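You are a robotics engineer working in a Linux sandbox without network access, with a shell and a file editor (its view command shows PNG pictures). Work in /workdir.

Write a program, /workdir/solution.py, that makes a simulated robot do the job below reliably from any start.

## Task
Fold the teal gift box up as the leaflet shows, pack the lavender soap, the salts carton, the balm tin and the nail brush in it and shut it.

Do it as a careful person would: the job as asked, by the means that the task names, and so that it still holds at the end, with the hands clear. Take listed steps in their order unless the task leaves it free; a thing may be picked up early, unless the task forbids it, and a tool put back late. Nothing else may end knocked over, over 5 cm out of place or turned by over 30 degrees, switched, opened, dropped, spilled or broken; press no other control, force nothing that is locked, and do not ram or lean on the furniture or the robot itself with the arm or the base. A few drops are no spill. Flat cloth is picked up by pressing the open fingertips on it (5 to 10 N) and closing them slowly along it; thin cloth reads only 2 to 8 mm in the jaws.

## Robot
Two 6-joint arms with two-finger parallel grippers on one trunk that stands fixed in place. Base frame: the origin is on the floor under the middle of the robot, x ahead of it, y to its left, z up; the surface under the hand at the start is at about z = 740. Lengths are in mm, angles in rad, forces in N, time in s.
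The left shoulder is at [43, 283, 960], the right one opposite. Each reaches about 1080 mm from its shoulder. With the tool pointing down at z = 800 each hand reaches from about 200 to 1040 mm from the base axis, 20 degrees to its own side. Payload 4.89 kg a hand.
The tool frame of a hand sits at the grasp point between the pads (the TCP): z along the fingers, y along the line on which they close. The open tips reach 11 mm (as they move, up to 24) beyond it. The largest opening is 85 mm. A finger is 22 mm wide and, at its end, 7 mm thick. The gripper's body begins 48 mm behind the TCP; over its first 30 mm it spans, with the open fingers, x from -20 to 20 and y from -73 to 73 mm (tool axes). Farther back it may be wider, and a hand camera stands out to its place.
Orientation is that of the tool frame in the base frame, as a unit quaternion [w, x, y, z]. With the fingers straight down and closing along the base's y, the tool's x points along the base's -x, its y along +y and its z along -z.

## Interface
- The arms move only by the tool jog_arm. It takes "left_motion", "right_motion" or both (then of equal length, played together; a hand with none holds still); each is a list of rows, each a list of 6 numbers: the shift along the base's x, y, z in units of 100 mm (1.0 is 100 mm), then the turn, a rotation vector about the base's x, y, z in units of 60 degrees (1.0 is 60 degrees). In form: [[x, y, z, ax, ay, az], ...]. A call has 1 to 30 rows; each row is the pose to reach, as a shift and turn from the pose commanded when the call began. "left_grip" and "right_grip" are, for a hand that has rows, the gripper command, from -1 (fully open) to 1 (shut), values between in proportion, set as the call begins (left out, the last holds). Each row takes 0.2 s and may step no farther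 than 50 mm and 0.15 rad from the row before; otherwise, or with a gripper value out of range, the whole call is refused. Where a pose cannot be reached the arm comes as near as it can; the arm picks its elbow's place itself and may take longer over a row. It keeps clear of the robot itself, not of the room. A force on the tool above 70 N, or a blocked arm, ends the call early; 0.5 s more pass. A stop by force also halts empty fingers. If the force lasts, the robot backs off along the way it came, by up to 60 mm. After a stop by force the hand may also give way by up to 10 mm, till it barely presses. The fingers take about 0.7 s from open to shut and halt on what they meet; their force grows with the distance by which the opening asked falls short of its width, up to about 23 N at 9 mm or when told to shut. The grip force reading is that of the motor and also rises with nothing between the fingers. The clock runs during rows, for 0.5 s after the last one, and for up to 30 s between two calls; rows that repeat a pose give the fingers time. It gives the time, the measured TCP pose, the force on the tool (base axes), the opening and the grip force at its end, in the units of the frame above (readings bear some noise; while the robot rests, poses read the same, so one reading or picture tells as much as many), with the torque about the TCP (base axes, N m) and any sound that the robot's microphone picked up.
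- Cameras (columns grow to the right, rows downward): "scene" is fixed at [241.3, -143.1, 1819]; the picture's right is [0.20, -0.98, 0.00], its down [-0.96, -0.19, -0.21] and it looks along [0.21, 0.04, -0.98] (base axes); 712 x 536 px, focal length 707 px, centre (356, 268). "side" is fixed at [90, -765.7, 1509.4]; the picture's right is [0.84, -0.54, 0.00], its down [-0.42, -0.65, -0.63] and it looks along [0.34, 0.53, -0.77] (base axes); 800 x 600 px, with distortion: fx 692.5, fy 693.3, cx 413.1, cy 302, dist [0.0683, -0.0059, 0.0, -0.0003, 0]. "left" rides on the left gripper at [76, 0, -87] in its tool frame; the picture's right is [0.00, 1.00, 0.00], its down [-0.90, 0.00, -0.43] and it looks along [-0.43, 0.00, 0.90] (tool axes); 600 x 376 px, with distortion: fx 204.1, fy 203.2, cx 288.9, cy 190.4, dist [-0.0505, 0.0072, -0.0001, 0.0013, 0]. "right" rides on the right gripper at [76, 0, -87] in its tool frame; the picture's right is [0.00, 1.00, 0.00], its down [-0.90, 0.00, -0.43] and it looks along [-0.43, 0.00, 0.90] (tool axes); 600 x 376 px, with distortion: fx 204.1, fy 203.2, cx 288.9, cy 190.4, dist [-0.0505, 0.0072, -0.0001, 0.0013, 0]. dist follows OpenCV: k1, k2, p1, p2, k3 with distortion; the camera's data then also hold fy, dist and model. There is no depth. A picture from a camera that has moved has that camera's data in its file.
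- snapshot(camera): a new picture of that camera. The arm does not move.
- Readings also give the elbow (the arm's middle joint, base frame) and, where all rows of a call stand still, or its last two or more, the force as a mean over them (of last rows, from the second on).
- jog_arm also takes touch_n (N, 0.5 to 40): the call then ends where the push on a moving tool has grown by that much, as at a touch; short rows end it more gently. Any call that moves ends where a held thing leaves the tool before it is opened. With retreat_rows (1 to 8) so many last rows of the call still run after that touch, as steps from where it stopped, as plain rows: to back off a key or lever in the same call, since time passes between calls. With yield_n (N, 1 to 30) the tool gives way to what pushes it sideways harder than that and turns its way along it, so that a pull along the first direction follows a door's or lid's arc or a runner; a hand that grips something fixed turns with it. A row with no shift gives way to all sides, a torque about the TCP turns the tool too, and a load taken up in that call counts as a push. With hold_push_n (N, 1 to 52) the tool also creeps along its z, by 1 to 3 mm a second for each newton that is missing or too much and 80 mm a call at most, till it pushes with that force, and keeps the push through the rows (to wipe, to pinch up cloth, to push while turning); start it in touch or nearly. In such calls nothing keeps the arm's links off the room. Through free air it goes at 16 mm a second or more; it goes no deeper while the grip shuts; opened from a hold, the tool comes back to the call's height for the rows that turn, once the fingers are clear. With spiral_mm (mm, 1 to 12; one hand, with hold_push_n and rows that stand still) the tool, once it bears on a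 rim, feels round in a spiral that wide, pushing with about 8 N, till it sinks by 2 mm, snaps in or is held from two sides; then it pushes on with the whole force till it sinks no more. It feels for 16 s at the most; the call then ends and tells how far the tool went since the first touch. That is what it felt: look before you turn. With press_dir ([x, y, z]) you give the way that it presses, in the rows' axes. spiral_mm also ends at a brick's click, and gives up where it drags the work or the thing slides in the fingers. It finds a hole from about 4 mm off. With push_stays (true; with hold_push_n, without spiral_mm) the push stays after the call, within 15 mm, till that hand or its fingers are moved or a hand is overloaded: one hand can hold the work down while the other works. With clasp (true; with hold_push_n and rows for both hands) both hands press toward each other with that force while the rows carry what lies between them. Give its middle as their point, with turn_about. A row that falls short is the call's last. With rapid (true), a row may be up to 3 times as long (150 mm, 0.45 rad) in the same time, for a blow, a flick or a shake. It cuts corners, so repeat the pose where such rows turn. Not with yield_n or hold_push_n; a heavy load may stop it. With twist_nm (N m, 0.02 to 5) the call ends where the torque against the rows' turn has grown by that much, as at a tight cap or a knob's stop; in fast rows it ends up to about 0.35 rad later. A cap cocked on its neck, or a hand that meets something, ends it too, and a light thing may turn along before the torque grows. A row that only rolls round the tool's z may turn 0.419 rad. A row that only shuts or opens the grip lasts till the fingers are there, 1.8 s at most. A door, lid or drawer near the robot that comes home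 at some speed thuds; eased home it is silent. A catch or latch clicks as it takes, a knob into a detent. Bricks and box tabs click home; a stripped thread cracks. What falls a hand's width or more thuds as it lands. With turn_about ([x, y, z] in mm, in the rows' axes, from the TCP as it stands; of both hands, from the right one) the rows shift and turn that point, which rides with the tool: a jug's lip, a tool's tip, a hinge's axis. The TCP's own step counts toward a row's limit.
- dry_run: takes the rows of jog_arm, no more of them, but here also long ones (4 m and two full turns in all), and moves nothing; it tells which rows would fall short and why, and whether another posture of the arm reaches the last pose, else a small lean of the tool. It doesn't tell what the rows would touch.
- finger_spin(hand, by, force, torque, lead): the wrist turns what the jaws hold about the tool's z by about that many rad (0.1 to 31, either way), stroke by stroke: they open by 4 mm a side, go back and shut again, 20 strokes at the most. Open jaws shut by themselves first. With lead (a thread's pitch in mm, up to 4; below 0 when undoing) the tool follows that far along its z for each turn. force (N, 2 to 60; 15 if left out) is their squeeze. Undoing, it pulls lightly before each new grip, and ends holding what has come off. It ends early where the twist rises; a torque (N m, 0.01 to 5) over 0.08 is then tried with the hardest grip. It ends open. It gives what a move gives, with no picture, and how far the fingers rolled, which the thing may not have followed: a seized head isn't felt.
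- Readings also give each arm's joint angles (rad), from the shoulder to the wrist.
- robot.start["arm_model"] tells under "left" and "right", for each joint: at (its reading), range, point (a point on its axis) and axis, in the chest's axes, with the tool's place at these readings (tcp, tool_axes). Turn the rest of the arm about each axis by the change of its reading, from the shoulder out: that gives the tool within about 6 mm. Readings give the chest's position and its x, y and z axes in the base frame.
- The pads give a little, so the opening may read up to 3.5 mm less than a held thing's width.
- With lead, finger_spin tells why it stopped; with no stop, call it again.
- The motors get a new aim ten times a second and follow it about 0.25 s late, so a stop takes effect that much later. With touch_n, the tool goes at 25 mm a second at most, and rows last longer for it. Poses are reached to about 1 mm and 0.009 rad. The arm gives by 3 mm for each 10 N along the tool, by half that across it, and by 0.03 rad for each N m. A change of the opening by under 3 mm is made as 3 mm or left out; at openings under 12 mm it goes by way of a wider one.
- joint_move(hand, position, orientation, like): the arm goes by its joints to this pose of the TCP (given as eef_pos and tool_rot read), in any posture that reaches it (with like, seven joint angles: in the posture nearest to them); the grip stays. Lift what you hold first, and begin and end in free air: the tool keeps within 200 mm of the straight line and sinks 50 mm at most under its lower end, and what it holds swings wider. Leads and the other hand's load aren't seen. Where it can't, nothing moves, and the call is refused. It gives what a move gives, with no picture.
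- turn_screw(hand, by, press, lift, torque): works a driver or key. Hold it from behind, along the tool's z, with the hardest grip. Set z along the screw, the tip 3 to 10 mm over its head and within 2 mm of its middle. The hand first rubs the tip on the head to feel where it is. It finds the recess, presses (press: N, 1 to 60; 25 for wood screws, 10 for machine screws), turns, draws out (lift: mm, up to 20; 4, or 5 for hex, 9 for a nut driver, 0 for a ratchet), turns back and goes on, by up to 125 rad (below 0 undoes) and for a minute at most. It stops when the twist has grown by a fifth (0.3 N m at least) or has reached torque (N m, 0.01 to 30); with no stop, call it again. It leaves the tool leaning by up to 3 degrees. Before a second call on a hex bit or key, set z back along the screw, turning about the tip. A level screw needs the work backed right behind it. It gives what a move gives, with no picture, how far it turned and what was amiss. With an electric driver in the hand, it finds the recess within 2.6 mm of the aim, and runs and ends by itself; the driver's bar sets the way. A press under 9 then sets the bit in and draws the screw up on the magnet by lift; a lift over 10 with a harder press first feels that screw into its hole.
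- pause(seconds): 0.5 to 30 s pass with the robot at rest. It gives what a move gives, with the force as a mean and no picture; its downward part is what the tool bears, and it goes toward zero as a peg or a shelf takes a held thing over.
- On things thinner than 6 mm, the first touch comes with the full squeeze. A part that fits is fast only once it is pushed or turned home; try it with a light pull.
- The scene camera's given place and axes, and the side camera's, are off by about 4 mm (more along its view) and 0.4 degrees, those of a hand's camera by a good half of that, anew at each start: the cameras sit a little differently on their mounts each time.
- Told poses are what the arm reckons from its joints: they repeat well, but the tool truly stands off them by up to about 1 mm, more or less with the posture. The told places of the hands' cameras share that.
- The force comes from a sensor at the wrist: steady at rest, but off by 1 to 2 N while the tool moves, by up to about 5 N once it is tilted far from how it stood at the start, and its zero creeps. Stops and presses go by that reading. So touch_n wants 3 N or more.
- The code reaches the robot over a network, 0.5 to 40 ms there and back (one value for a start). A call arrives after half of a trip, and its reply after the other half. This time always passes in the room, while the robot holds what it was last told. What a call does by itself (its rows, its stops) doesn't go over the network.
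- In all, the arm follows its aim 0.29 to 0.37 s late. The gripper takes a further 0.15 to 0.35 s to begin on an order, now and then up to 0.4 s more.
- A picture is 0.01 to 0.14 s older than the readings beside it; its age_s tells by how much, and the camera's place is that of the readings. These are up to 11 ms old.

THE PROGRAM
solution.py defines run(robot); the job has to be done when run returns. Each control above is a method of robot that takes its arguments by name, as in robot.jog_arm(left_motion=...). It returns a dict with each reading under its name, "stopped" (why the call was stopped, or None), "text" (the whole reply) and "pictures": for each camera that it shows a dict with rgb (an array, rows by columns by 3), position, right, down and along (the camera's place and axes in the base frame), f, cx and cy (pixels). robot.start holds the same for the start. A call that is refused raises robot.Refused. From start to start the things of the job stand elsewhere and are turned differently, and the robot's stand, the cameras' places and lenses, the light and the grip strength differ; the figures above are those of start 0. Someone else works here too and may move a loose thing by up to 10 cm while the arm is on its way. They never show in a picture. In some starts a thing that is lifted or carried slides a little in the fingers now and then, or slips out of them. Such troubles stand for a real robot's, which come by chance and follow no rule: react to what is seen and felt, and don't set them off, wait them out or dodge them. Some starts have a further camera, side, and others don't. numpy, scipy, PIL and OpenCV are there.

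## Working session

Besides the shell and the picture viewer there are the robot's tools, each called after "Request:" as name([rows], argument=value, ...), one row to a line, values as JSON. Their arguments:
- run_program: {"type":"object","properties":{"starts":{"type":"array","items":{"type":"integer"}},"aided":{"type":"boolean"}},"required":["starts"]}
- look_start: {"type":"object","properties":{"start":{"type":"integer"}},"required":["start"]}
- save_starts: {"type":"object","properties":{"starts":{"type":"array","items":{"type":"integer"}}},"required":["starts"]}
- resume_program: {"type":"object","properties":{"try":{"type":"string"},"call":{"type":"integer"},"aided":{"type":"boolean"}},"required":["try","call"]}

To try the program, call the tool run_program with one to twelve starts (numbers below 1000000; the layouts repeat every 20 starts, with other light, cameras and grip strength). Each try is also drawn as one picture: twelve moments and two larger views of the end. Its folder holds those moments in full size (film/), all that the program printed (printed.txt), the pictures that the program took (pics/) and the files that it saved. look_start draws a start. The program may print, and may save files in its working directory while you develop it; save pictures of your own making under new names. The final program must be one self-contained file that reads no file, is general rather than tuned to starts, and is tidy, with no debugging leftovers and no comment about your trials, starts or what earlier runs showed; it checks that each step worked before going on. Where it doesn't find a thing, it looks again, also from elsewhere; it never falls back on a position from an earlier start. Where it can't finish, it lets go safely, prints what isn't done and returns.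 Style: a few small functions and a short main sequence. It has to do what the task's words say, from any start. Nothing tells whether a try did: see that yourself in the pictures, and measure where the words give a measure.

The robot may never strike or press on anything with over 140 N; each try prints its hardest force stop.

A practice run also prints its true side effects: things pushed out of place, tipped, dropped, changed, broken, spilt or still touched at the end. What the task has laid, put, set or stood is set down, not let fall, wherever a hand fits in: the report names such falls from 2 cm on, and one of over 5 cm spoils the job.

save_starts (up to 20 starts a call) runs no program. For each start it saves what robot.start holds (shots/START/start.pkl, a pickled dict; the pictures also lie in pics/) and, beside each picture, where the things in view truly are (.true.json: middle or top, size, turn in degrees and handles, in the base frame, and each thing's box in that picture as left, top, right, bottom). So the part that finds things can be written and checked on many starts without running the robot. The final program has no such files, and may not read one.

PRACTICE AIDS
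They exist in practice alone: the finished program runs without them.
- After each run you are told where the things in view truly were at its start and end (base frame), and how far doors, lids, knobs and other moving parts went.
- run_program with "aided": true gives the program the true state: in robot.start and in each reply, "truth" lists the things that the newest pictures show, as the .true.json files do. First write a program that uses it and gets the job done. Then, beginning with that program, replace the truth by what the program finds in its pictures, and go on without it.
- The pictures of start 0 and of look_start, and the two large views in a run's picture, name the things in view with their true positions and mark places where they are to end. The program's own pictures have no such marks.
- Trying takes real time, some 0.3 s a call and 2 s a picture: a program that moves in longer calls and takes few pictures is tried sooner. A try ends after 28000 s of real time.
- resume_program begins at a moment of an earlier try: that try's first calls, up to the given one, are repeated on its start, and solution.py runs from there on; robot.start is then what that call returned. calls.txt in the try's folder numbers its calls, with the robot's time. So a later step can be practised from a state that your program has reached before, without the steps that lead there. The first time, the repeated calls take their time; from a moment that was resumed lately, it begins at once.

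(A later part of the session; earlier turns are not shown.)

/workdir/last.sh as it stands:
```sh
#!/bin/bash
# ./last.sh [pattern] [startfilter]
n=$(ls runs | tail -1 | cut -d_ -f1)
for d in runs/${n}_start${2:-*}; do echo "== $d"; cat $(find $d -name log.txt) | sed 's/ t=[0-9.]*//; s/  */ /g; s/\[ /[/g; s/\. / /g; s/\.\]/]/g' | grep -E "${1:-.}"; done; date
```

Request:
run_program(starts=[220,227,229,243,222,225,221,228], aided=true)

```text
start 220: the program ran to its end; ended at 399 s after 169 calls; force stops 0; side effects: none; picture: runs/030_start220/film.png
truly, at the start (base frame, mm): teal gift box middle [458.0, -221.0, 741.0], turned 164.0 degrees; lavender soap middle [563.0, 76.0, 750.0], turned 14.0 degrees; teal gift box inside top [458.0, -222.0, 743.0], turned 164.0 degrees; salts carton middle [561.0, 228.0, 750.0], turned -148.0 degrees; balm tin middle [410.0, 77.0, 749.0], turned 114.0 degrees; nail brush middle [436.0, 153.0, 750.0], turned -154.0 degrees; boat leaflet middle [751.0, -440.0, 873.0], turned 90.0 degrees; teal gift box left back ear middle [531.0, -353.0, 741.0], turned to 0.0 degrees (shut 90.0, open 0.0); teal gift box left side middle [561.0, -250.0, 741.0], turned to -0.0 degrees (shut 90.0, open 0.0); teal gift box left lid wing middle [492.0, -452.0, 741.0], turned to 0.0 degrees (shut 90.0, open 0.0); gift box leaflet middle [756.0, 49.0, 873.0], turned -86.0 degrees; teal gift box back wall middle [428.0, -324.0, 741.0], turned to -0.0 degrees (shut 90.0, open 0.0); teal gift box left front ear middle [591.0, -147.0, 741.0], turned to -0.0 degrees (shut 90.0, open 0.0); teal gift box lid middle [400.0, -422.0, 741.0], turned to 0.0 degrees (shut 90.0, open 0.0); teal gift box inner wall middle [504.0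, -62.0, 741.0], turned to -0.0 degrees (shut 90.0, open 0.0); teal gift box front wall middle [488.0, -117.0, 741.0], turned to -0.0 degrees (shut 90.0, open 0.0)
truly, at the end (base frame, mm): teal gift box middle [467.0, -227.0, 742.0], turned 179.0 degrees; lavender soap middle [563.0, 76.0, 750.0], turned 14.0 degrees; teal gift box inside top [467.0, -229.0, 743.0], turned 179.0 degrees; salts carton middle [561.0, 228.0, 750.0], turned -148.0 degrees; balm tin middle [410.0, 77.0, 749.0], turned 114.0 degrees; nail brush middle [436.0, 153.0, 750.0], turned -154.0 degrees; teal gift box left back ear middle [519.0, -306.0, 767.0], turned to 89.6 degrees (shut 90.0, open 0.0); teal gift box left side middle [548.0, -228.0, 767.0], turned to 90.0 degrees (shut 90.0, open 0.0); teal gift box wall top middle [468.0, -149.0, 793.0], turned to 80.9 degrees (shut 90.0, open 0.0); teal gift box right back ear middle [413.0, -305.0, 767.0], turned to 89.8 degrees (shut 90.0, open 0.0); teal gift box back wall middle [465.0, -334.0, 742.0], turned to 0.0 degrees (shut 90.0, open 0.0); teal gift box left front ear middle [520.0, -150.0, 767.0], turned to 89.6 degrees (shut 90.0, open 0.0); teal gift box inner wall middle [468.0, -152.0, 768.0], turned to 98.2 degrees (shut 90.0, open 0.0); teal gift box right side middle [385.0, -226.0, 767.0], turned to 90.0 degrees (shut 90.0, open 0.0); teal gift box front wall middle [468.0, -145.0, 767.0], turned to 89.5 degrees (shut 90.0, open 0.0); teal gift box right front ear middle [416.0, -148.0, 767.0], turned to 89.6 degrees (shut 90.0, open 0.0)
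truly, parts that move: teal gift box left back ear turns from 90 (shut) to 0 (open) degrees: 0 at the start, -63.9 to 153.7 on the way, 89.6 at the end; teal gift box left side turns from 90 (shut) to 0 (open) degrees: -0 at the start, -0 to 156.5 on the way, 90 at the end; teal gift box left lid wing turns from 90 (shut) to 0 (open) degrees: 0 at the start, 0 to 0.1 on the way, 0.1 at the end; teal gift box back wall turns from 90 (shut) to 0 (open) degrees: -0 at the start, -2.2 to 0.8 on the way, 0 at the end; teal gift box left front ear turns from 90 (shut) to 0 (open) degrees: -0 at the start, -63.9 to 153.8 on the way, 89.6 at the end; teal gift box lid turns from 90 (shut) to 0 (open) degrees: 0 at the start, 0 to 1.7 on the way, -0 at the end; teal gift box inner wall turns from 90 (shut) to 0 (open) degrees: -0 at the start, -1.1 to 108.9 on the way, 98.2 at the end; teal gift box front wall turns from 90 (shut) to 0 (open) degrees: -0 at the start, -0 to 90.5 on the way, 89.5 at the end
The inner wall is not done yet: forced.
The box is folded, packed and shut.

start 227: the program ran to its end; ended at 456 s after 197 calls; force stops 0; side effects: none; picture: runs/030_start227/film.png
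truly, at the start (base frame, mm): teal gift box middle [413.0, -136.0, 741.0], turned 160.0 degrees; lavender soap middle [539.0, 167.0, 750.0], turned -66.0 degrees; teal gift box inside top [413.0, -137.0, 743.0], turned 160.0 degrees; salts carton middle [402.0, 297.0, 750.0], turned 46.0 degrees; balm tin middle [336.0, 150.0, 749.0], turned 70.0 degrees; nail brush middle [322.0, 352.0, 750.0], turned 101.0 degrees; teal gift box left front ear middle [550.0, -71.0, 741.0], turned to -0.0 degrees (shut 90.0, open 0.0); teal gift box left side middle [514.0, -172.0, 741.0], turned to -0.0 degrees (shut 90.0, open 0.0); teal gift box front wall middle [449.0, -35.0, 741.0], turned to -0.0 degrees (shut 90.0, open 0.0); teal gift box wall top middle [459.0, -8.0, 741.0], turned to -0.0 degrees (shut 90.0, open 0.0); teal gift box inner wall middle [469.0, 19.0, 741.0], turned to -0.0 degrees (shut 90.0, open 0.0); gift box leaflet middle [705.0, 125.0, 873.0], turned -92.0 degrees; teal gift box left back ear middle [478.0, -272.0, 741.0], turned to 0.0 degrees (shut 90.0, open 0.0); teal gift box right front ear middle [349.0, 2.0, 741.0], turned to -0.0 degrees (shut 90.0, open 0.0); boat leaflet middle [701.0, -340.0, 873.0], turned 90.0 degrees; teal gift box back wall middle [377.0, -237.0, 741.0], turned to -0.0 degrees (shut 90.0, open 0.0)
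truly, at the end (base frame, mm): teal gift box middle [434.0, -224.0, 742.0], turned 180.0 degrees; lavender soap middle [539.0, 167.0, 750.0], turned -66.0 degrees; teal gift box inside top [434.0, -226.0, 743.0], turned 180.0 degrees; salts carton middle [402.0, 297.0, 750.0], turned 46.0 degrees; balm tin middle [336.0, 150.0, 749.0], turned 70.0 degrees; nail brush middle [322.0, 352.0, 750.0], turned 101.0 degrees; teal gift box left back ear middle [486.0, -303.0, 767.0], turned to 89.4 degrees (shut 90.0, open 0.0); teal gift box left side middle [515.0, -225.0, 767.0], turned to 90.1 degrees (shut 90.0, open 0.0); teal gift box wall top middle [434.0, -146.0, 793.0], turned to 80.7 degrees (shut 90.0, open 0.0); teal gift box right back ear middle [380.0, -302.0, 767.0], turned to 89.9 degrees (shut 90.0, open 0.0); teal gift box back wall middle [433.0, -332.0, 741.0], turned to -0.0 degrees (shut 90.0, open 0.0); teal gift box inner wall middle [434.0, -150.0, 768.0], turned to 98.4 degrees (shut 90.0, open 0.0); teal gift box left front ear middle [487.0, -146.0, 767.0], turned to 89.6 degrees (shut 90.0, open 0.0); teal gift box right side middle [352.0, -224.0, 767.0], turned to 90.1 degrees (shut 90.0, open 0.0); teal gift box front wall middle [434.0, -143.0, 767.0], turned to 89.5 degrees (shut 90.0, open 0.0); teal gift box right front ear middle [382.0, -146.0, 767.0], turned to 89.6 degrees (shut 90.0, open 0.0)
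truly, parts that move: teal gift box left front ear turns from 90 (shut) to 0 (open) degrees: -0 at the start, -61.3 to 153.7 on the way, 89.6 at the end; teal gift box left side turns from 90 (shut) to 0 (open) degrees: -0 at the start, -0 to 155.7 on the way, 90.1 at the end; teal gift box front wall turns from 90 (shut) to 0 (open) degrees: -0 at the start, -0 to 90.5 on the way, 89.5 at the end; teal gift box wall top turns from 90 (shut) to 0 (open) degrees: -0 at the start, -0.1 to 103.9 on the way, 80.7 at the end; teal gift box inner wall turns from 90 (shut) to 0 (open) degrees: -0 at the start, -2.7 to 109.2 on the way, 98.4 at the end; teal gift box left back ear turns from 90 (shut) to 0 (open) degrees: 0 at the start, -61.3 to 153.5 on the way, 89.4 at the end; teal gift box right front ear turns from 90 (shut) to 0 (open) degrees: -0 at the start, -59.9 to 154 on the way, 89.6 at the end; teal gift box back wall turns from 90 (shut) to 0 (open) degrees: -0 at the start, -0.4 to 0.2 on the way, -0 at the end
The inner wall is not done yet: forced.
The inner wall is not done yet: the fingers shut to 42 mm.
The box is folded, packed and shut.

start 229: the program ran to its end; ended at 500 s after 224 calls; force stops 1, the hardest at 70 N; side effects: none; picture: runs/030_start229/film.png
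truly, at the start (base frame, mm): teal gift box middle [461.0, 11.0, 741.0], turned -175.0 degrees; lavender soap middle [291.0, 201.0, 750.0], turned 81.0 degrees; teal gift box inside top [461.0, 10.0, 743.0], turned -175.0 degrees; salts carton middle [377.0, 381.0, 750.0], turned -48.0 degrees; balm tin middle [563.0, 310.0, 749.0], turned -73.0 degrees; nail brush middle [406.0, 285.0, 750.0], turned -100.0 degrees; teal gift box left side middle [568.0, 21.0, 741.0], turned to -0.0 degrees (shut 90.0, open 0.0); teal gift box left back ear middle [577.0, -86.0, 741.0], turned to 0.0 degrees (shut 90.0, open 0.0); teal gift box back wall middle [471.0, -96.0, 741.0], turned to -0.0 degrees (shut 90.0, open 0.0); teal gift box left front ear middle [558.0, 128.0, 741.0], turned to -0.0 degrees (shut 90.0, open 0.0); teal gift box left lid wing middle [576.0, -192.0, 741.0], turned to 0.0 degrees (shut 90.0, open 0.0); teal gift box front wall middle [452.0, 118.0, 741.0], turned to -0.0 degrees (shut 90.0, open 0.0); teal gift box lid middle [480.0, -197.0, 741.0], turned to 0.0 degrees (shut 90.0, open 0.0); teal gift box wall top middle [449.0, 147.0, 741.0], turned to -0.0 degrees (shut 90.0, open 0.0); teal gift box right side middle [355.0, 2.0, 741.0], turned to -0.0 degrees (shut 90.0, open 0.0); teal gift box right back ear middle [364.0, -105.0, 741.0], turned to 0.0 degrees (shut 90.0, open 0.0)
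truly, at the end (base frame, mm): teal gift box middle [432.0, -228.0, 742.0], turned -180.0 degrees; lavender soap middle [291.0, 201.0, 750.0], turned 81.0 degrees; teal gift box inside top [432.0, -229.0, 743.0], turned -180.0 degrees; salts carton middle [377.0, 381.0, 750.0], turned -48.0 degrees; balm tin middle [563.0, 310.0, 749.0], turned -73.0 degrees; nail brush middle [406.0, 285.0, 750.0], turned -100.0 degrees; teal gift box left back ear middle [486.0, -306.0, 767.0], turned to 89.5 degrees (shut 90.0, open 0.0); teal gift box left side middle [514.0, -227.0, 767.0], turned to 89.7 degrees (shut 90.0, open 0.0); teal gift box wall top middle [432.0, -149.0, 793.0], turned to 80.9 degrees (shut 90.0, open 0.0); teal gift box right back ear middle [380.0, -306.0, 767.0], turned to 89.4 degrees (shut 90.0, open 0.0); teal gift box back wall middle [433.0, -335.0, 742.0], turned to 0.0 degrees (shut 90.0, open 0.0); teal gift box left front ear middle [484.0, -149.0, 767.0], turned to 89.6 degrees (shut 90.0, open 0.0); teal gift box inner wall middle [432.0, -153.0, 768.0], turned to 98.2 degrees (shut 90.0, open 0.0); teal gift box right side middle [351.0, -228.0, 767.0], turned to 89.9 degrees (shut 90.0, open 0.0); teal gift box front wall middle [432.0, -146.0, 767.0], turned to 89.5 degrees (shut 90.0, open 0.0); teal gift box right front ear middle [380.0, -150.0, 767.0], turned to 89.6 degrees (shut 90.0, open 0.0)
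truly, parts that move: teal gift box left side turns from 90 (shut) to 0 (open) degrees: -0 at the start, -0 to 154.7 on the way, 89.7 at the end; teal gift box left back ear turns from 90 (shut) to 0 (open) degrees: 0 at the start, -58 to 153.6 on the way, 89.5 at the end; teal gift box back wall turns from 90 (shut) to 0 (open) degrees: -0 at the start, -0.2 to 1 on the way, 0 at the end; teal gift box left front ear turns from 90 (shut) to 0 (open) degrees: -0 at the start, -58 to 153.2 on the way, 89.6 at the end; teal gift box left lid wing turns from 90 (shut) to 0 (open) degrees: 0 at the start, 0 to 0.1 on the way, 0.1 at the end; teal gift box front wall turns from 90 (shut) to 0 (open) degrees: -0 at the start, -0 to 90.5 on the way, 89.5 at the end; teal gift box lid turns from 90 (shut) to 0 (open) degrees: 0 at the start, 0 to 0.1 on the way, 0 at the end; teal gift box wall top turns from 90 (shut) to 0 (open) degrees: -0 at the start, -0.1 to 97.9 on the way, 80.9 at the end
The front wall is not done yet: the picture does not show it in place.
The inner wall is not done yet: forced.
The inner wall is not done yet: the fingers shut to 52 mm.
The box is folded, packed and shut.

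start 243: the program ran to its end; ended at 409 s after 173 calls; force stops 1, the hardest at 70 N; side effects: none; picture: runs/030_start243/film.png
truly, at the start (base frame, mm): teal gift box middle [439.0, -42.0, 741.0], turned -167.0 degrees; lavender soap middle [397.0, 198.0, 750.0], turned 50.0 degrees; teal gift box inside top [440.0, -44.0, 743.0], turned -167.0 degrees; salts carton middle [599.0, 185.0, 750.0], turned 7.0 degrees; balm tin middle [499.0, 371.0, 749.0], turned -45.0 degrees; nail brush middle [492.0, 247.0, 750.0], turned -42.0 degrees; teal gift box left back ear middle [568.0, -121.0, 741.0], turned to 0.0 degrees (shut 90.0, open 0.0); teal gift box left side middle [544.0, -17.0, 741.0], turned to -0.0 degrees (shut 90.0, open 0.0); gift box leaflet middle [760.0, 133.0, 873.0], turned -93.0 degrees; teal gift box left lid wing middle [582.0, -227.0, 741.0], turned to 0.0 degrees (shut 90.0, open 0.0); teal gift box left front ear middle [519.0, 87.0, 741.0], turned to -0.0 degrees (shut 90.0, open 0.0); teal gift box back wall middle [464.0, -147.0, 741.0], turned to -0.0 degrees (shut 90.0, open 0.0); teal gift box lid middle [488.0, -246.0, 741.0], turned to 0.0 degrees (shut 90.0, open 0.0); boat leaflet middle [751.0, -340.0, 873.0], turned 90.0 degrees; teal gift box front wall middle [414.0, 62.0, 741.0], turned to -0.0 degrees (shut 90.0, open 0.0); teal gift box wall top middle [408.0, 90.0, 741.0], turned to -0.0 degrees (shut 90.0, open 0.0)
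truly, at the end (base frame, mm): teal gift box middle [464.0, -228.0, 742.0], turned -179.0 degrees; lavender soap middle [397.0, 198.0, 750.0], turned 50.0 degrees; teal gift box inside top [464.0, -230.0, 743.0], turned -179.0 degrees; salts carton middle [599.0, 185.0, 750.0], turned 7.0 degrees; balm tin middle [499.0, 371.0, 749.0], turned -45.0 degrees; nail brush middle [492.0, 247.0, 750.0], turned -42.0 degrees; teal gift box left back ear middle [519.0, -305.0, 768.0], turned to 89.5 degrees (shut 90.0, open 0.0); teal gift box left side middle [546.0, -226.0, 767.0], turned to 88.8 degrees (shut 90.0, open 0.0); teal gift box wall top middle [462.0, -150.0, 793.0], turned to 81.0 degrees (shut 90.0, open 0.0); teal gift box right back ear middle [412.0, -307.0, 767.0], turned to 89.8 degrees (shut 90.0, open 0.0); teal gift box left front ear middle [515.0, -149.0, 768.0], turned to 89.6 degrees (shut 90.0, open 0.0); teal gift box back wall middle [466.0, -335.0, 742.0], turned to 0.0 degrees (shut 90.0, open 0.0); teal gift box inner wall middle [462.0, -153.0, 768.0], turned to 98.1 degrees (shut 90.0, open 0.0); teal gift box right side middle [382.0, -230.0, 767.0], turned to 90.0 degrees (shut 90.0, open 0.0); teal gift box front wall middle [462.0, -146.0, 767.0], turned to 89.5 degrees (shut 90.0, open 0.0); teal gift box right front ear middle [410.0, -151.0, 767.0], turned to 89.6 degrees (shut 90.0, open 0.0)
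truly, parts that move: teal gift box left back ear turns from 90 (shut) to 0 (open) degrees: 0 at the start, -52.8 to 153.7 on the way, 89.5 at the end; teal gift box left side turns from 90 (shut) to 0 (open) degrees: -0 at the start, -0 to 153.2 on the way, 88.8 at the end; teal gift box left lid wing turns from 90 (shut) to 0 (open) degrees: 0 at the start, 0 to 0.1 on the way, 0.1 at the end; teal gift box left front ear turns from 90 (shut) to 0 (open) degrees: -0 at the start, -52.8 to 153.8 on the way, 89.6 at the end; teal gift box back wall turns from 90 (shut) to 0 (open) degrees: -0 at the start, -0.2 to 0.5 on the way, 0 at the end; teal gift box lid turns from 90 (shut) to 0 (open) degrees: 0 at the start, 0 to 0.2 on the way, 0 at the end; teal gift box front wall turns from 90 (shut) to 0 (open) degrees: -0 at the start, -0 to 90.5 on the way, 89.5 at the end; teal gift box wall top turns from 90 (shut) to 0 (open) degrees: -0 at the start, -0.1 to 98.2 on the way, 81 at the end
The inner wall is not done yet: forced.
The box is folded, packed and shut.

start 222: the program ran to its end; ended at 407 s after 174 calls; force stops 0; side effects: none; picture: runs/030_start222/film.png
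truly, at the start (base frame, mm): teal gift box middle [494.0, -26.0, 741.0], turned -167.0 degrees; lavender soap middle [628.0, 192.0, 750.0], turned 106.0 degrees; teal gift box inside top [494.0, -28.0, 743.0], turned -167.0 degrees; salts carton middle [543.0, 213.0, 750.0], turned -132.0 degrees; balm tin middle [437.0, 223.0, 749.0], turned 134.0 degrees; nail brush middle [520.0, 365.0, 750.0], turned -27.0 degrees; teal gift box left side middle [598.0, -2.0, 741.0], turned to -0.0 degrees (shut 90.0, open 0.0); teal gift box left back ear middle [622.0, -106.0, 741.0], turned to 0.0 degrees (shut 90.0, open 0.0); teal gift box back wall middle [518.0, -131.0, 741.0], turned to -0.0 degrees (shut 90.0, open 0.0); teal gift box left front ear middle [574.0, 103.0, 741.0], turned to -0.0 degrees (shut 90.0, open 0.0); teal gift box front wall middle [469.0, 78.0, 741.0], turned to -0.0 degrees (shut 90.0, open 0.0); teal gift box right side middle [390.0, -51.0, 741.0], turned to -0.0 degrees (shut 90.0, open 0.0); teal gift box right back ear middle [414.0, -155.0, 741.0], turned to 0.0 degrees (shut 90.0, open 0.0); teal gift box left lid wing middle [637.0, -211.0, 741.0], turned to 0.0 degrees (shut 90.0, open 0.0); teal gift box lid middle [542.0, -230.0, 741.0], turned to 0.0 degrees (shut 90.0, open 0.0); teal gift box wall top middle [463.0, 106.0, 741.0], turned to -0.0 degrees (shut 90.0, open 0.0)
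truly, at the end (base frame, mm): teal gift box middle [514.0, -225.0, 742.0], turned -180.0 degrees; lavender soap middle [628.0, 192.0, 750.0], turned 106.0 degrees; teal gift box inside top [514.0, -227.0, 743.0], turned -180.0 degrees; salts carton middle [543.0, 213.0, 750.0], turned -132.0 degrees; balm tin middle [437.0, 223.0, 749.0], turned 134.0 degrees; nail brush middle [520.0, 365.0, 750.0], turned -27.0 degrees; teal gift box left back ear middle [568.0, -304.0, 768.0], turned to 89.3 degrees (shut 90.0, open 0.0); teal gift box left side middle [596.0, -225.0, 767.0], turned to 88.8 degrees (shut 90.0, open 0.0); teal gift box wall top middle [513.0, -147.0, 793.0], turned to 81.1 degrees (shut 90.0, open 0.0); teal gift box right back ear middle [461.0, -304.0, 767.0], turned to 89.9 degrees (shut 90.0, open 0.0); teal gift box left front ear middle [566.0, -147.0, 768.0], turned to 89.6 degrees (shut 90.0, open 0.0); teal gift box inner wall middle [513.0, -151.0, 768.0], turned to 98.0 degrees (shut 90.0, open 0.0); teal gift box back wall middle [515.0, -333.0, 742.0], turned to 0.2 degrees (shut 90.0, open 0.0); teal gift box right side middle [432.0, -226.0, 767.0], turned to 90.0 degrees (shut 90.0, open 0.0); teal gift box front wall middle [513.0, -144.0, 767.0], turned to 89.5 degrees (shut 90.0, open 0.0); teal gift box right front ear middle [461.0, -147.0, 767.0], turned to 89.6 degrees (shut 90.0, open 0.0)
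truly, parts that move: teal gift box left side turns from 90 (shut) to 0 (open) degrees: -0 at the start, -0 to 150.2 on the way, 88.8 at the end; teal gift box left back ear turns from 90 (shut) to 0 (open) degrees: 0 at the start, -41.4 to 153.1 on the way, 89.3 at the end; teal gift box back wall turns from 90 (shut) to 0 (open) degrees: -0 at the start, -2.9 to 0.3 on the way, 0.2 at the end; teal gift box left front ear turns from 90 (shut) to 0 (open) degrees: -0 at the start, -41.4 to 153.9 on the way, 89.6 at the end; teal gift box front wall turns from 90 (shut) to 0 (open) degrees: -0 at the start, -0 to 90.5 on the way, 89.5 at the end; teal gift box right side turns from 90 (shut) to 0 (open) degrees: -0 at the start, -0 to 157.5 on the way, 90 at the end; teal gift box right back ear turns from 90 (shut) to 0 (open) degrees: 0 at the start, -67.4 to 154.1 on the way, 89.9 at the end; teal gift box left lid wing turns from 90 (shut) to 0 (open) degrees: 0 at the start, 0 to 0.1 on the way, 0.1 at the end
The inner wall is not done yet: forced.
The box is folded, packed and shut.

start 225: the program ran to its end; ended at 438 s after 187 calls; force stops 0; side effects: none; picture: runs/030_start225/film.png
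truly, at the start (base frame, mm): teal gift box middle [526.0, -197.0, 741.0], turned -170.0 degrees; lavender soap middle [622.0, 38.0, 750.0], turned -101.0 degrees; teal gift box inside top [526.0, -199.0, 743.0], turned -170.0 degrees; salts carton middle [510.0, 58.0, 750.0], turned 57.0 degrees; balm tin middle [464.0, 150.0, 749.0], turned -43.0 degrees; nail brush middle [601.0, 198.0, 750.0], turned 112.0 degrees; teal gift box left back ear middle [650.0, -283.0, 741.0], turned to 0.0 degrees (shut 90.0, open 0.0); teal gift box left side middle [631.0, -178.0, 741.0], turned to -0.0 degrees (shut 90.0, open 0.0); teal gift box back wall middle [545.0, -303.0, 741.0], turned to -0.0 degrees (shut 90.0, open 0.0); teal gift box left lid wing middle [659.0, -389.0, 741.0], turned to 0.0 degrees (shut 90.0, open 0.0); gift box leaflet middle [815.0, -43.0, 873.0], turned -89.0 degrees; teal gift box left front ear middle [612.0, -73.0, 741.0], turned to -0.0 degrees (shut 90.0, open 0.0); teal gift box lid middle [563.0, -403.0, 741.0], turned to 0.0 degrees (shut 90.0, open 0.0); teal gift box front wall middle [507.0, -92.0, 741.0], turned to -0.0 degrees (shut 90.0, open 0.0); teal gift box right back ear middle [439.0, -321.0, 741.0], turned to 0.0 degrees (shut 90.0, open 0.0); teal gift box wall top middle [502.0, -63.0, 741.0], turned to -0.0 degrees (shut 90.0, open 0.0)
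truly, at the end (base frame, mm): teal gift box middle [516.0, -224.0, 742.0], turned -178.0 degrees; lavender soap middle [622.0, 38.0, 750.0], turned -101.0 degrees; teal gift box inside top [516.0, -226.0, 743.0], turned -178.0 degrees; salts carton middle [510.0, 58.0, 750.0], turned 57.0 degrees; balm tin middle [464.0, 150.0, 749.0], turned -43.0 degrees; nail brush middle [601.0, 198.0, 750.0], turned 112.0 degrees; teal gift box left back ear middle [572.0, -300.0, 767.0], turned to 89.9 degrees (shut 90.0, open 0.0); teal gift box left side middle [598.0, -221.0, 767.0], turned to 89.5 degrees (shut 90.0, open 0.0); teal gift box wall top middle [513.0, -146.0, 793.0], turned to 80.6 degrees (shut 90.0, open 0.0); teal gift box right back ear middle [466.0, -305.0, 767.0], turned to 89.4 degrees (shut 90.0, open 0.0); teal gift box back wall middle [520.0, -331.0, 742.0], turned to 0.0 degrees (shut 90.0, open 0.0); teal gift box inner wall middle [513.0, -149.0, 768.0], turned to 98.5 degrees (shut 90.0, open 0.0); teal gift box left front ear middle [565.0, -144.0, 767.0], turned to 89.6 degrees (shut 90.0, open 0.0); teal gift box right side middle [434.0, -227.0, 767.0], turned to 90.0 degrees (shut 90.0, open 0.0); teal gift box front wall middle [513.0, -142.0, 767.0], turned to 89.5 degrees (shut 90.0, open 0.0); teal gift box right front ear middle [461.0, -148.0, 767.0], turned to 89.6 degrees (shut 90.0, open 0.0)
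truly, parts that move: teal gift box left back ear turns from 90 (shut) to 0 (open) degrees: 0 at the start, -53.1 to 154.2 on the way, 89.9 at the end; teal gift box left side turns from 90 (shut) to 0 (open) degrees: -0 at the start, -0 to 153.3 on the way, 89.5 at the end; teal gift box back wall turns from 90 (shut) to 0 (open) degrees: -0 at the start, -0.3 to 0.3 on the way, 0 at the end; teal gift box left lid wing turns from 90 (shut) to 0 (open) degrees: 0 at the start, 0 to 0.1 on the way, 0.1 at the end; teal gift box left front ear turns from 90 (shut) to 0 (open) degrees: -0 at the start, -53.2 to 154 on the way, 89.6 at the end; teal gift box lid turns from 90 (shut) to 0 (open) degrees: 0 at the start, 0 to 0.6 on the way, 0 at the end; teal gift box front wall turns from 90 (shut) to 0 (open) degrees: -0 at the start, -0 to 90.5 on the way, 89.5 at the end; teal gift box right back ear turns from 90 (shut) to 0 (open) degrees: 0 at the start, -68 to 154.3 on the way, 89.4 at the end
The front wall is not done yet: the picture does not show it in place.
The inner wall is not done yet: forced.
The box is folded, packed and shut.

start 221: the program ran to its end; ended at 382 s after 166 calls; force stops 0; side effects: none; picture: runs/030_start221/film.png
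truly, at the start (base frame, mm): teal gift box middle [392.0, -102.0, 741.0], turned 175.0 degrees; lavender soap middle [420.0, 197.0, 750.0], turned -19.0 degrees; teal gift box inside top [392.0, -104.0, 743.0], turned 175.0 degrees; salts carton middle [447.0, 331.0, 750.0], turned 118.0 degrees; balm tin middle [329.0, 225.0, 749.0], turned -59.0 degrees; nail brush middle [370.0, 320.0, 750.0], turned 85.0 degrees; gift box leaflet middle [637.0, 158.0, 873.0], turned -86.0 degrees; teal gift box left front ear middle [509.0, -4.0, 741.0], turned to -0.0 degrees (shut 90.0, open 0.0); teal gift box left side middle [499.0, -111.0, 741.0], turned to -0.0 degrees (shut 90.0, open 0.0); teal gift box front wall middle [402.0, 5.0, 741.0], turned to -0.0 degrees (shut 90.0, open 0.0); teal gift box wall top middle [405.0, 34.0, 741.0], turned to -0.0 degrees (shut 90.0, open 0.0); teal gift box inner wall middle [407.0, 62.0, 741.0], turned to -0.0 degrees (shut 90.0, open 0.0); teal gift box left back ear middle [489.0, -218.0, 741.0], turned to 0.0 degrees (shut 90.0, open 0.0); boat leaflet middle [651.0, -340.0, 873.0], turned 90.0 degrees; teal gift box back wall middle [383.0, -209.0, 741.0], turned to -0.0 degrees (shut 90.0, open 0.0); teal gift box right front ear middle [296.0, 15.0, 741.0], turned to -0.0 degrees (shut 90.0, open 0.0)
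truly, at the end (base frame, mm): teal gift box middle [408.0, -226.0, 742.0], turned 180.0 degrees; lavender soap middle [420.0, 197.0, 750.0], turned -19.0 degrees; teal gift box inside top [408.0, -227.0, 743.0], turned 180.0 degrees; salts carton middle [447.0, 331.0, 750.0], turned 118.0 degrees; balm tin middle [329.0, 225.0, 749.0], turned -59.0 degrees; nail brush middle [370.0, 320.0, 750.0], turned 85.0 degrees; teal gift box left back ear middle [461.0, -304.0, 767.0], turned to 89.6 degrees (shut 90.0, open 0.0); teal gift box left side middle [490.0, -226.0, 767.0], turned to 90.0 degrees (shut 90.0, open 0.0); teal gift box wall top middle [409.0, -147.0, 793.0], turned to 80.6 degrees (shut 90.0, open 0.0); teal gift box right back ear middle [355.0, -304.0, 767.0], turned to 89.9 degrees (shut 90.0, open 0.0); teal gift box back wall middle [408.0, -333.0, 741.0], turned to -0.0 degrees (shut 90.0, open 0.0); teal gift box left front ear middle [461.0, -148.0, 767.0], turned to 89.6 degrees (shut 90.0, open 0.0); teal gift box inner wall middle [409.0, -151.0, 768.0], turned to 98.5 degrees (shut 90.0, open 0.0); teal gift box right side middle [327.0, -226.0, 767.0], turned to 90.1 degrees (shut 90.0, open 0.0); teal gift box front wall middle [409.0, -144.0, 767.0], turned to 89.5 degrees (shut 90.0, open 0.0); teal gift box right front ear middle [356.0, -147.0, 767.0], turned to 89.6 degrees (shut 90.0, open 0.0)
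truly, parts that move: teal gift box left front ear turns from 90 (shut) to 0 (open) degrees: -0 at the start, -67.1 to 154 on the way, 89.6 at the end; teal gift box left side turns from 90 (shut) to 0 (open) degrees: -0 at the start, -0 to 157.4 on the way, 90 at the end; teal gift box front wall turns from 90 (shut) to 0 (open) degrees: -0 at the start, -0 to 90.5 on the way, 89.5 at the end; teal gift box wall top turns from 90 (shut) to 0 (open) degrees: -0 at the start, -0.1 to 98.3 on the way, 80.6 at the end; teal gift box inner wall turns from 90 (shut) to 0 (open) degrees: -0 at the start, -1.1 to 109.7 on the way, 98.5 at the end; teal gift box left back ear turns from 90 (shut) to 0 (open) degrees: 0 at the start, -67.1 to 154 on the way, 89.6 at the end; teal gift box back wall turns from 90 (shut) to 0 (open) degrees: -0 at the start, -1.7 to 0.1 on the way, -0 at the end; teal gift box right front ear turns from 90 (shut) to 0 (open) degrees: -0 at the start, -68.1 to 154.2 on the way, 89.6 at the end
The inner wall is not done yet: forced.
The box is folded, packed and shut.

start 228: the program ran to its end; ended at 397 s after 171 calls; force stops 0; side effects: none; picture: runs/030_start228/film.png
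truly, at the start (base frame, mm): teal gift box middle [434.0, -106.0, 741.0], turned 173.0 degrees; lavender soap middle [496.0, 168.0, 750.0], turned -112.0 degrees; teal gift box inside top [434.0, -108.0, 743.0], turned 173.0 degrees; salts carton middle [576.0, 257.0, 750.0], turned -171.0 degrees; balm tin middle [410.0, 164.0, 749.0], turned -111.0 degrees; nail brush middle [418.0, 313.0, 750.0], turned 66.0 degrees; teal gift box left side middle [541.0, -119.0, 741.0], turned to -0.0 degrees (shut 90.0, open 0.0); teal gift box left back ear middle [528.0, -225.0, 741.0], turned to 0.0 degrees (shut 90.0, open 0.0); gift box leaflet middle [760.0, 129.0, 873.0], turned -93.0 degrees; teal gift box left front ear middle [553.0, -12.0, 741.0], turned to -0.0 degrees (shut 90.0, open 0.0); teal gift box back wall middle [422.0, -213.0, 741.0], turned to -0.0 degrees (shut 90.0, open 0.0); teal gift box front wall middle [447.0, 0.0, 741.0], turned to -0.0 degrees (shut 90.0, open 0.0); teal gift box wall top middle [450.0, 29.0, 741.0], turned to -0.0 degrees (shut 90.0, open 0.0); teal gift box left lid wing middle [506.0, -328.0, 741.0], turned to 0.0 degrees (shut 90.0, open 0.0); teal gift box inner wall middle [453.0, 57.0, 741.0], turned to -0.0 degrees (shut 90.0, open 0.0); teal gift box right side middle [328.0, -94.0, 741.0], turned to -0.0 degrees (shut 90.0, open 0.0)
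truly, at the end (base frame, mm): teal gift box middle [464.0, -226.0, 742.0], turned 180.0 degrees; lavender soap middle [496.0, 168.0, 750.0], turned -112.0 degrees; teal gift box inside top [464.0, -227.0, 743.0], turned 180.0 degrees; salts carton middle [576.0, 257.0, 750.0], turned -171.0 degrees; balm tin middle [410.0, 164.0, 749.0], turned -111.0 degrees; nail brush middle [418.0, 313.0, 750.0], turned 66.0 degrees; teal gift box left back ear middle [517.0, -304.0, 767.0], turned to 89.6 degrees (shut 90.0, open 0.0); teal gift box left side middle [546.0, -226.0, 767.0], turned to 89.9 degrees (shut 90.0, open 0.0); teal gift box wall top middle [465.0, -147.0, 793.0], turned to 80.5 degrees (shut 90.0, open 0.0); teal gift box right back ear middle [411.0, -304.0, 767.0], turned to 90.0 degrees (shut 90.0, open 0.0); teal gift box back wall middle [464.0, -333.0, 741.0], turned to -0.0 degrees (shut 90.0, open 0.0); teal gift box inner wall middle [465.0, -151.0, 768.0], turned to 98.6 degrees (shut 90.0, open 0.0); teal gift box left front ear middle [517.0, -147.0, 767.0], turned to 89.6 degrees (shut 90.0, open 0.0); teal gift box right side middle [383.0, -226.0, 767.0], turned to 90.1 degrees (shut 90.0, open 0.0); teal gift box front wall middle [465.0, -144.0, 767.0], turned to 89.5 degrees (shut 90.0, open 0.0); teal gift box right front ear middle [412.0, -147.0, 767.0], turned to 89.6 degrees (shut 90.0, open 0.0)
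truly, parts that move: teal gift box left side turns from 90 (shut) to 0 (open) degrees: -0 at the start, -0 to 153.8 on the way, 89.9 at the end; teal gift box left back ear turns from 90 (shut) to 0 (open) degrees: 0 at the start, -55.1 to 153.6 on the way, 89.6 at the end; teal gift box left front ear turns from 90 (shut) to 0 (open) degrees: -0 at the start, -55.1 to 154.2 on the way, 89.6 at the end; teal gift box back wall turns from 90 (shut) to 0 (open) degrees: -0 at the start, -1.2 to 0.5 on the way, -0 at the end; teal gift box front wall turns from 90 (shut) to 0 (open) degrees: -0 at the start, -0 to 90.5 on the way, 89.5 at the end; teal gift box wall top turns from 90 (shut) to 0 (open) degrees: -0 at the start, -0.1 to 98.3 on the way, 80.5 at the end; teal gift box left lid wing turns from 90 (shut) to 0 (open) degrees: 0 at the start, 0 to 0.1 on the way, 0.1 at the end; teal gift box inner wall turns from 90 (shut) to 0 (open) degrees: -0 at the start, -0.6 to 108.5 on the way, 98.6 at the end
The inner wall is not done yet: forced.
The box is folded, packed and shut.
```

```bash
cd /workdir
for s in 227 229 220; do ./last.sh . $s | awk '/SAY The inner wall is not done yet: forced/{p=1; print prev} {prev=$0} p' | grep -vE "press:|let_go|^ !#.*left the tool" | sed 's/ r:F[-0-9,]*//; s/ box([-0-9,]*)//; s/share.*err//' | head -$([ $s = 220 ] && echo 9 || echo 30) | grep -vE "lock_front:(73[5-9]|74)[0-9]* .*w4" | cut -c1-120; echo; done; for s in 243 222 225 221 228; do ./last.sh . $s | grep -B1 -A9 "SAY The inner wall is not done yet: forced" | grep -E "LOOK|gather|stand" | sed 's/ r:F[-0-9,]*//; s/ box([-0-9,]*)//; s/share.*err//'| cut -c1-120; done
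```

```text
LOOK #151  -0.5,-0.6,-0.3 fw=67/51 top=81/53 iw=99/18
SAY The inner wall is not done yet: forced.
 [gather_front:723] #157 l:-1,102,71 F0,1,-1 w44 fw=50
 [gather_front:724] #158 l:0,62,51 F-3,6,21 w46 fw=77 top=101 iw=-3 Ffe=92 Nfe=93
 [lock_front:739] #159 l:0,66,49 F-3,7,19 w58 fw=70 top=104 Ffe=90 Nfe=89
 [lock_front:739] #160 l:0,69,30 F0,1,6 w61 top=95 iw=12 Ffe=89
 [lock_front:739] #161 l:0,71,26 F2,-14,13 w61 fw=69 top=88 iw=22
 [lock_front:740] #163 l:F1,0,4 r:-0,-37,5 F-2,3,34 fw=51 top=96 iw=18
 [lock_front:740] #164 l:0,78,14 F1,0,5 w48
 [lock_front:740] #164 l:0,78,14 F1,0,5 w48
 [lock_front:742] #165 l:-0,79,13 F0,3,5 w44 fw=49 top=101 iw=14
 [lock_front:745] #166 l:0,79,13 F0,5,9 w44
 [lock_front:742] #167 l:-0,81,13 F0,3,5 w44 fw=48
 [lock_front:745] #168 l:-0,80,13 F-1,6,10 w44 Ffe=94 Nfe=93
 [lock_front:742] #169 l:-0,82,13 F0,1,4 w44 fw=45 top=103 Ffe=90 Nfe=90
 [lock_front:745] #170 l:0,79,13 F0,5,9 w44 fw=48 Ffe=102 Nfe=102
 [lock_front:742] #171 l:-0,82,13 F1,1,4 w43 fw=45 Ffe=89 Nfe=90
 [lock_front:745] #172 l:-0,79,13 F0,5,10 w42 fw=47 Ffe=103 Nfe=103
LOOK #178  -0.0,-0.0,-0.3 fw=35/48 top=85/60 iw=99/6
SAY The inner wall is not done yet: the fingers shut to 42 mm.
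 [gather_front:723] #183 l:-0,129,57 F-1,0,-2 w44
 [gather_front:724] #184 l:0,63,40 F0,1,2 w44 fw=90 top=96 iw=14
 [lock_front:739] #185 l:-0,66,39 F1,0,2 w56 fw=87 iw=15
 [lock_front:739] #186 l:-0,71,27 F1,-1,4 w57 iw=30
 [lock_front:739] #187 l:-0,78,17 F0,-1,3 w57 top=98 iw=46
 [lock_front:740] #188 l:-0,79,11 F-1,-2,3 w42 fw=89 iw=59
 [lock_front:742] #189 l:-0,82,12 F0,6,9 w9 top=71 iw=109
 [lock_front:748] #191 l:-0,79,73 F0,0,0 w24 top=79 iw=100
 [lock_front:749] #192 l:0,77,58 F0,1,1
 !#193 ['heard: click, click']

LOOK #177  0.2,-3.7,-0.7 fw=47/52 top=55/55 iw=28/26
SAY The inner wall is not done yet: forced.
 [gather_front:723] #182 l:-1,126,60 F-1,-1,-3 w44
 [gather_front:724] #183 l:-1,64,41 F1,5,0 w44 fw=90 top=77 iw=33
 [lock_front:739] #184 l:-1,65,41 F0,0,0 w57 fw=81 top=55 iw=26
 [lock_front:739] #185 l:-1,71,28 F0,1,1 w57 fw=75
 [lock_front:739] #186 l:-1,78,17 F0,0,1 w57 fw=66
 [lock_front:740] #187 l:-1,79,20 F-4,5,15 w51 fw=76 top=29 iw=41
 [lock_front:742] #188 l:-1,79,20 F-5,5,14 w51
 [lock_front:745] #189 l:-1,80,20 F-6,5,18 w51
 [lock_front:742] #190 l:-1,81,20 F-3,5,13 w51 fw=74 top=31
 [lock_front:745] #191 l:-1,80,20 F-5,6,18 w52 fw=75 iw=39
 [lock_front:742] #192 l:-1,84,19 F-1,4,12 w51 fw=71 top=35
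 [lock_front:745] #193 l:-1,80,20 F-5,6,17 w52 fw=75 top=33 iw=37
 [lock_front:742] #194 l:-1,84,19 F-2,4,12 w51 fw=71 top=35 iw=39
 [lock_front:745] #195 l:-0,79,20 F-4,6,18 w52 fw=76 top=33 iw=37
LOOK #203  1.0,-2.8,0.3 fw=33/52 top=75/50 iw=95/23
SAY The inner wall is not done yet: the fingers shut to 52 mm.
 [gather_front:723] #208 l:-0,127,58 F-1,-1,-4 w44
 [gather_front:724] #209 l:-0,64,41 F0,4,0 w45 fw=90 top=77 iw=33
 [lock_front:739] #210 l:-0,65,40 F-1,-1,2 w56 fw=86
 [lock_front:739] #211 l:-0,69,26 F1,-1,2 w56 top=84 iw=44
 [lock_front:739] #212 l:-0,76,16 F-1,-3,1 w56 fw=87 top=86 iw=56
 [lock_front:740] #213 l:-0,77,11 F1,-2,2 w42 top=95
 !#214 ['stopped in row 4 (right hand): the force on the tool passed its limit at 70 N (the readings are from after the 
 [lock_front:742] #215 l:F0,-1,0 r:1,-39,5 F3,-3,27 fw=90 top=70 iw=110
 [lock_front:742] #216 l:-0,82,10 F-1,8,0 w9
 [lock_front:742] #216 l:-0,82,10 F-1,8,0 w9
 [lock_front:748] #218 l:0,78,75 F-1,-1,0 w24 top=75 iw=104
 [lock_front:749] #219 l:-0,77,60 F0,-1,1

LOOK #148  -0.7,0.6,0.2 fw=48/51 top=80/53 iw=99/19
SAY The inner wall is not done yet: forced.
 [gather_front:723] #153 l:0,125,61 F1,-1,-2 w44
 [gather_front:724] #154 l:-0,62,42 F-1,1,2 w44 fw=89 top=82 iw=27
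 [lock_front:739] #155 l:0,65,41 F0,0,2 w56 fw=85 top=85
 [lock_front:739] #156 l:0,69,28 F0,-2,3 w57 iw=43
 [lock_front:739] #157 l:-0,77,17 F1,-3,2 w57 fw=88 top=90 iw=55
 [lock_front:740] #158 l:0,78,12 F0,-2,3 w42 top=97 iw=59
 [lock_front:742] #159 l:-0,77,13 F-1,-4,7 w17 top=78 iw=91

LOOK #152  0.6,-0.2,0.1 fw=49/52 top=57/55 iw=103/27 Ffe=100/89
 [gather_front:723] #157 l:-0,124,61 F-1,0,-1 w44
 [gather_front:724] #158 l:0,62,41 F1,2,0 w44 fw=89 top=76 iw=34
LOOK #154  0.8,0.4,0.4 fw=88/90 top=113/76 iw=99/102
 [gather_front:723] #160 l:-1,77,74 F0,1,0 w44
 [gather_front:724] #161 l:0,62,42 F0,1,0 w44
LOOK #168  0.0,-1.0,0.1 fw=89/90 top=81/76 iw=99/103
 [gather_front:723] #173 l:-1,75,74 F0,0,0 w44
 [gather_front:724] #174 l:-1,62,42 F0,2,0 w44
LOOK #144  -0.7,-1.2,-0.3 fw=32/49 top=16/40 iw=47/1
 [stand_front:706] #150 l:-0,232,27 F0,-1,0 w56
 [stand_front:708] #151 l:1,118,92 F0,0,0 w56 fw=70 top=44
 [stand_front:711] #152 l:-0,73,55 F0,-1,2 w57 fw=83 top=88 iw=9
 [stand_front:713] #153 l:0,66,55 F0,1,1 w56 fw=90 top=82
LOOK #147  -1.0,-0.1,-0.1 fw=34/49 top=15/39 iw=46/1
 [stand_front:706] #153 l:-1,231,26 F0,0,1 w56
 [stand_front:708] #154 l:-1,118,92 F0,1,1 w56 fw=71 top=43
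 [stand_front:711] #155 l:-1,73,55 F1,0,4 w57 fw=80 top=88 iw=9
 [stand_front:713] #156 l:-1,65,56 F0,1,2 w56 fw=89 top=81
```

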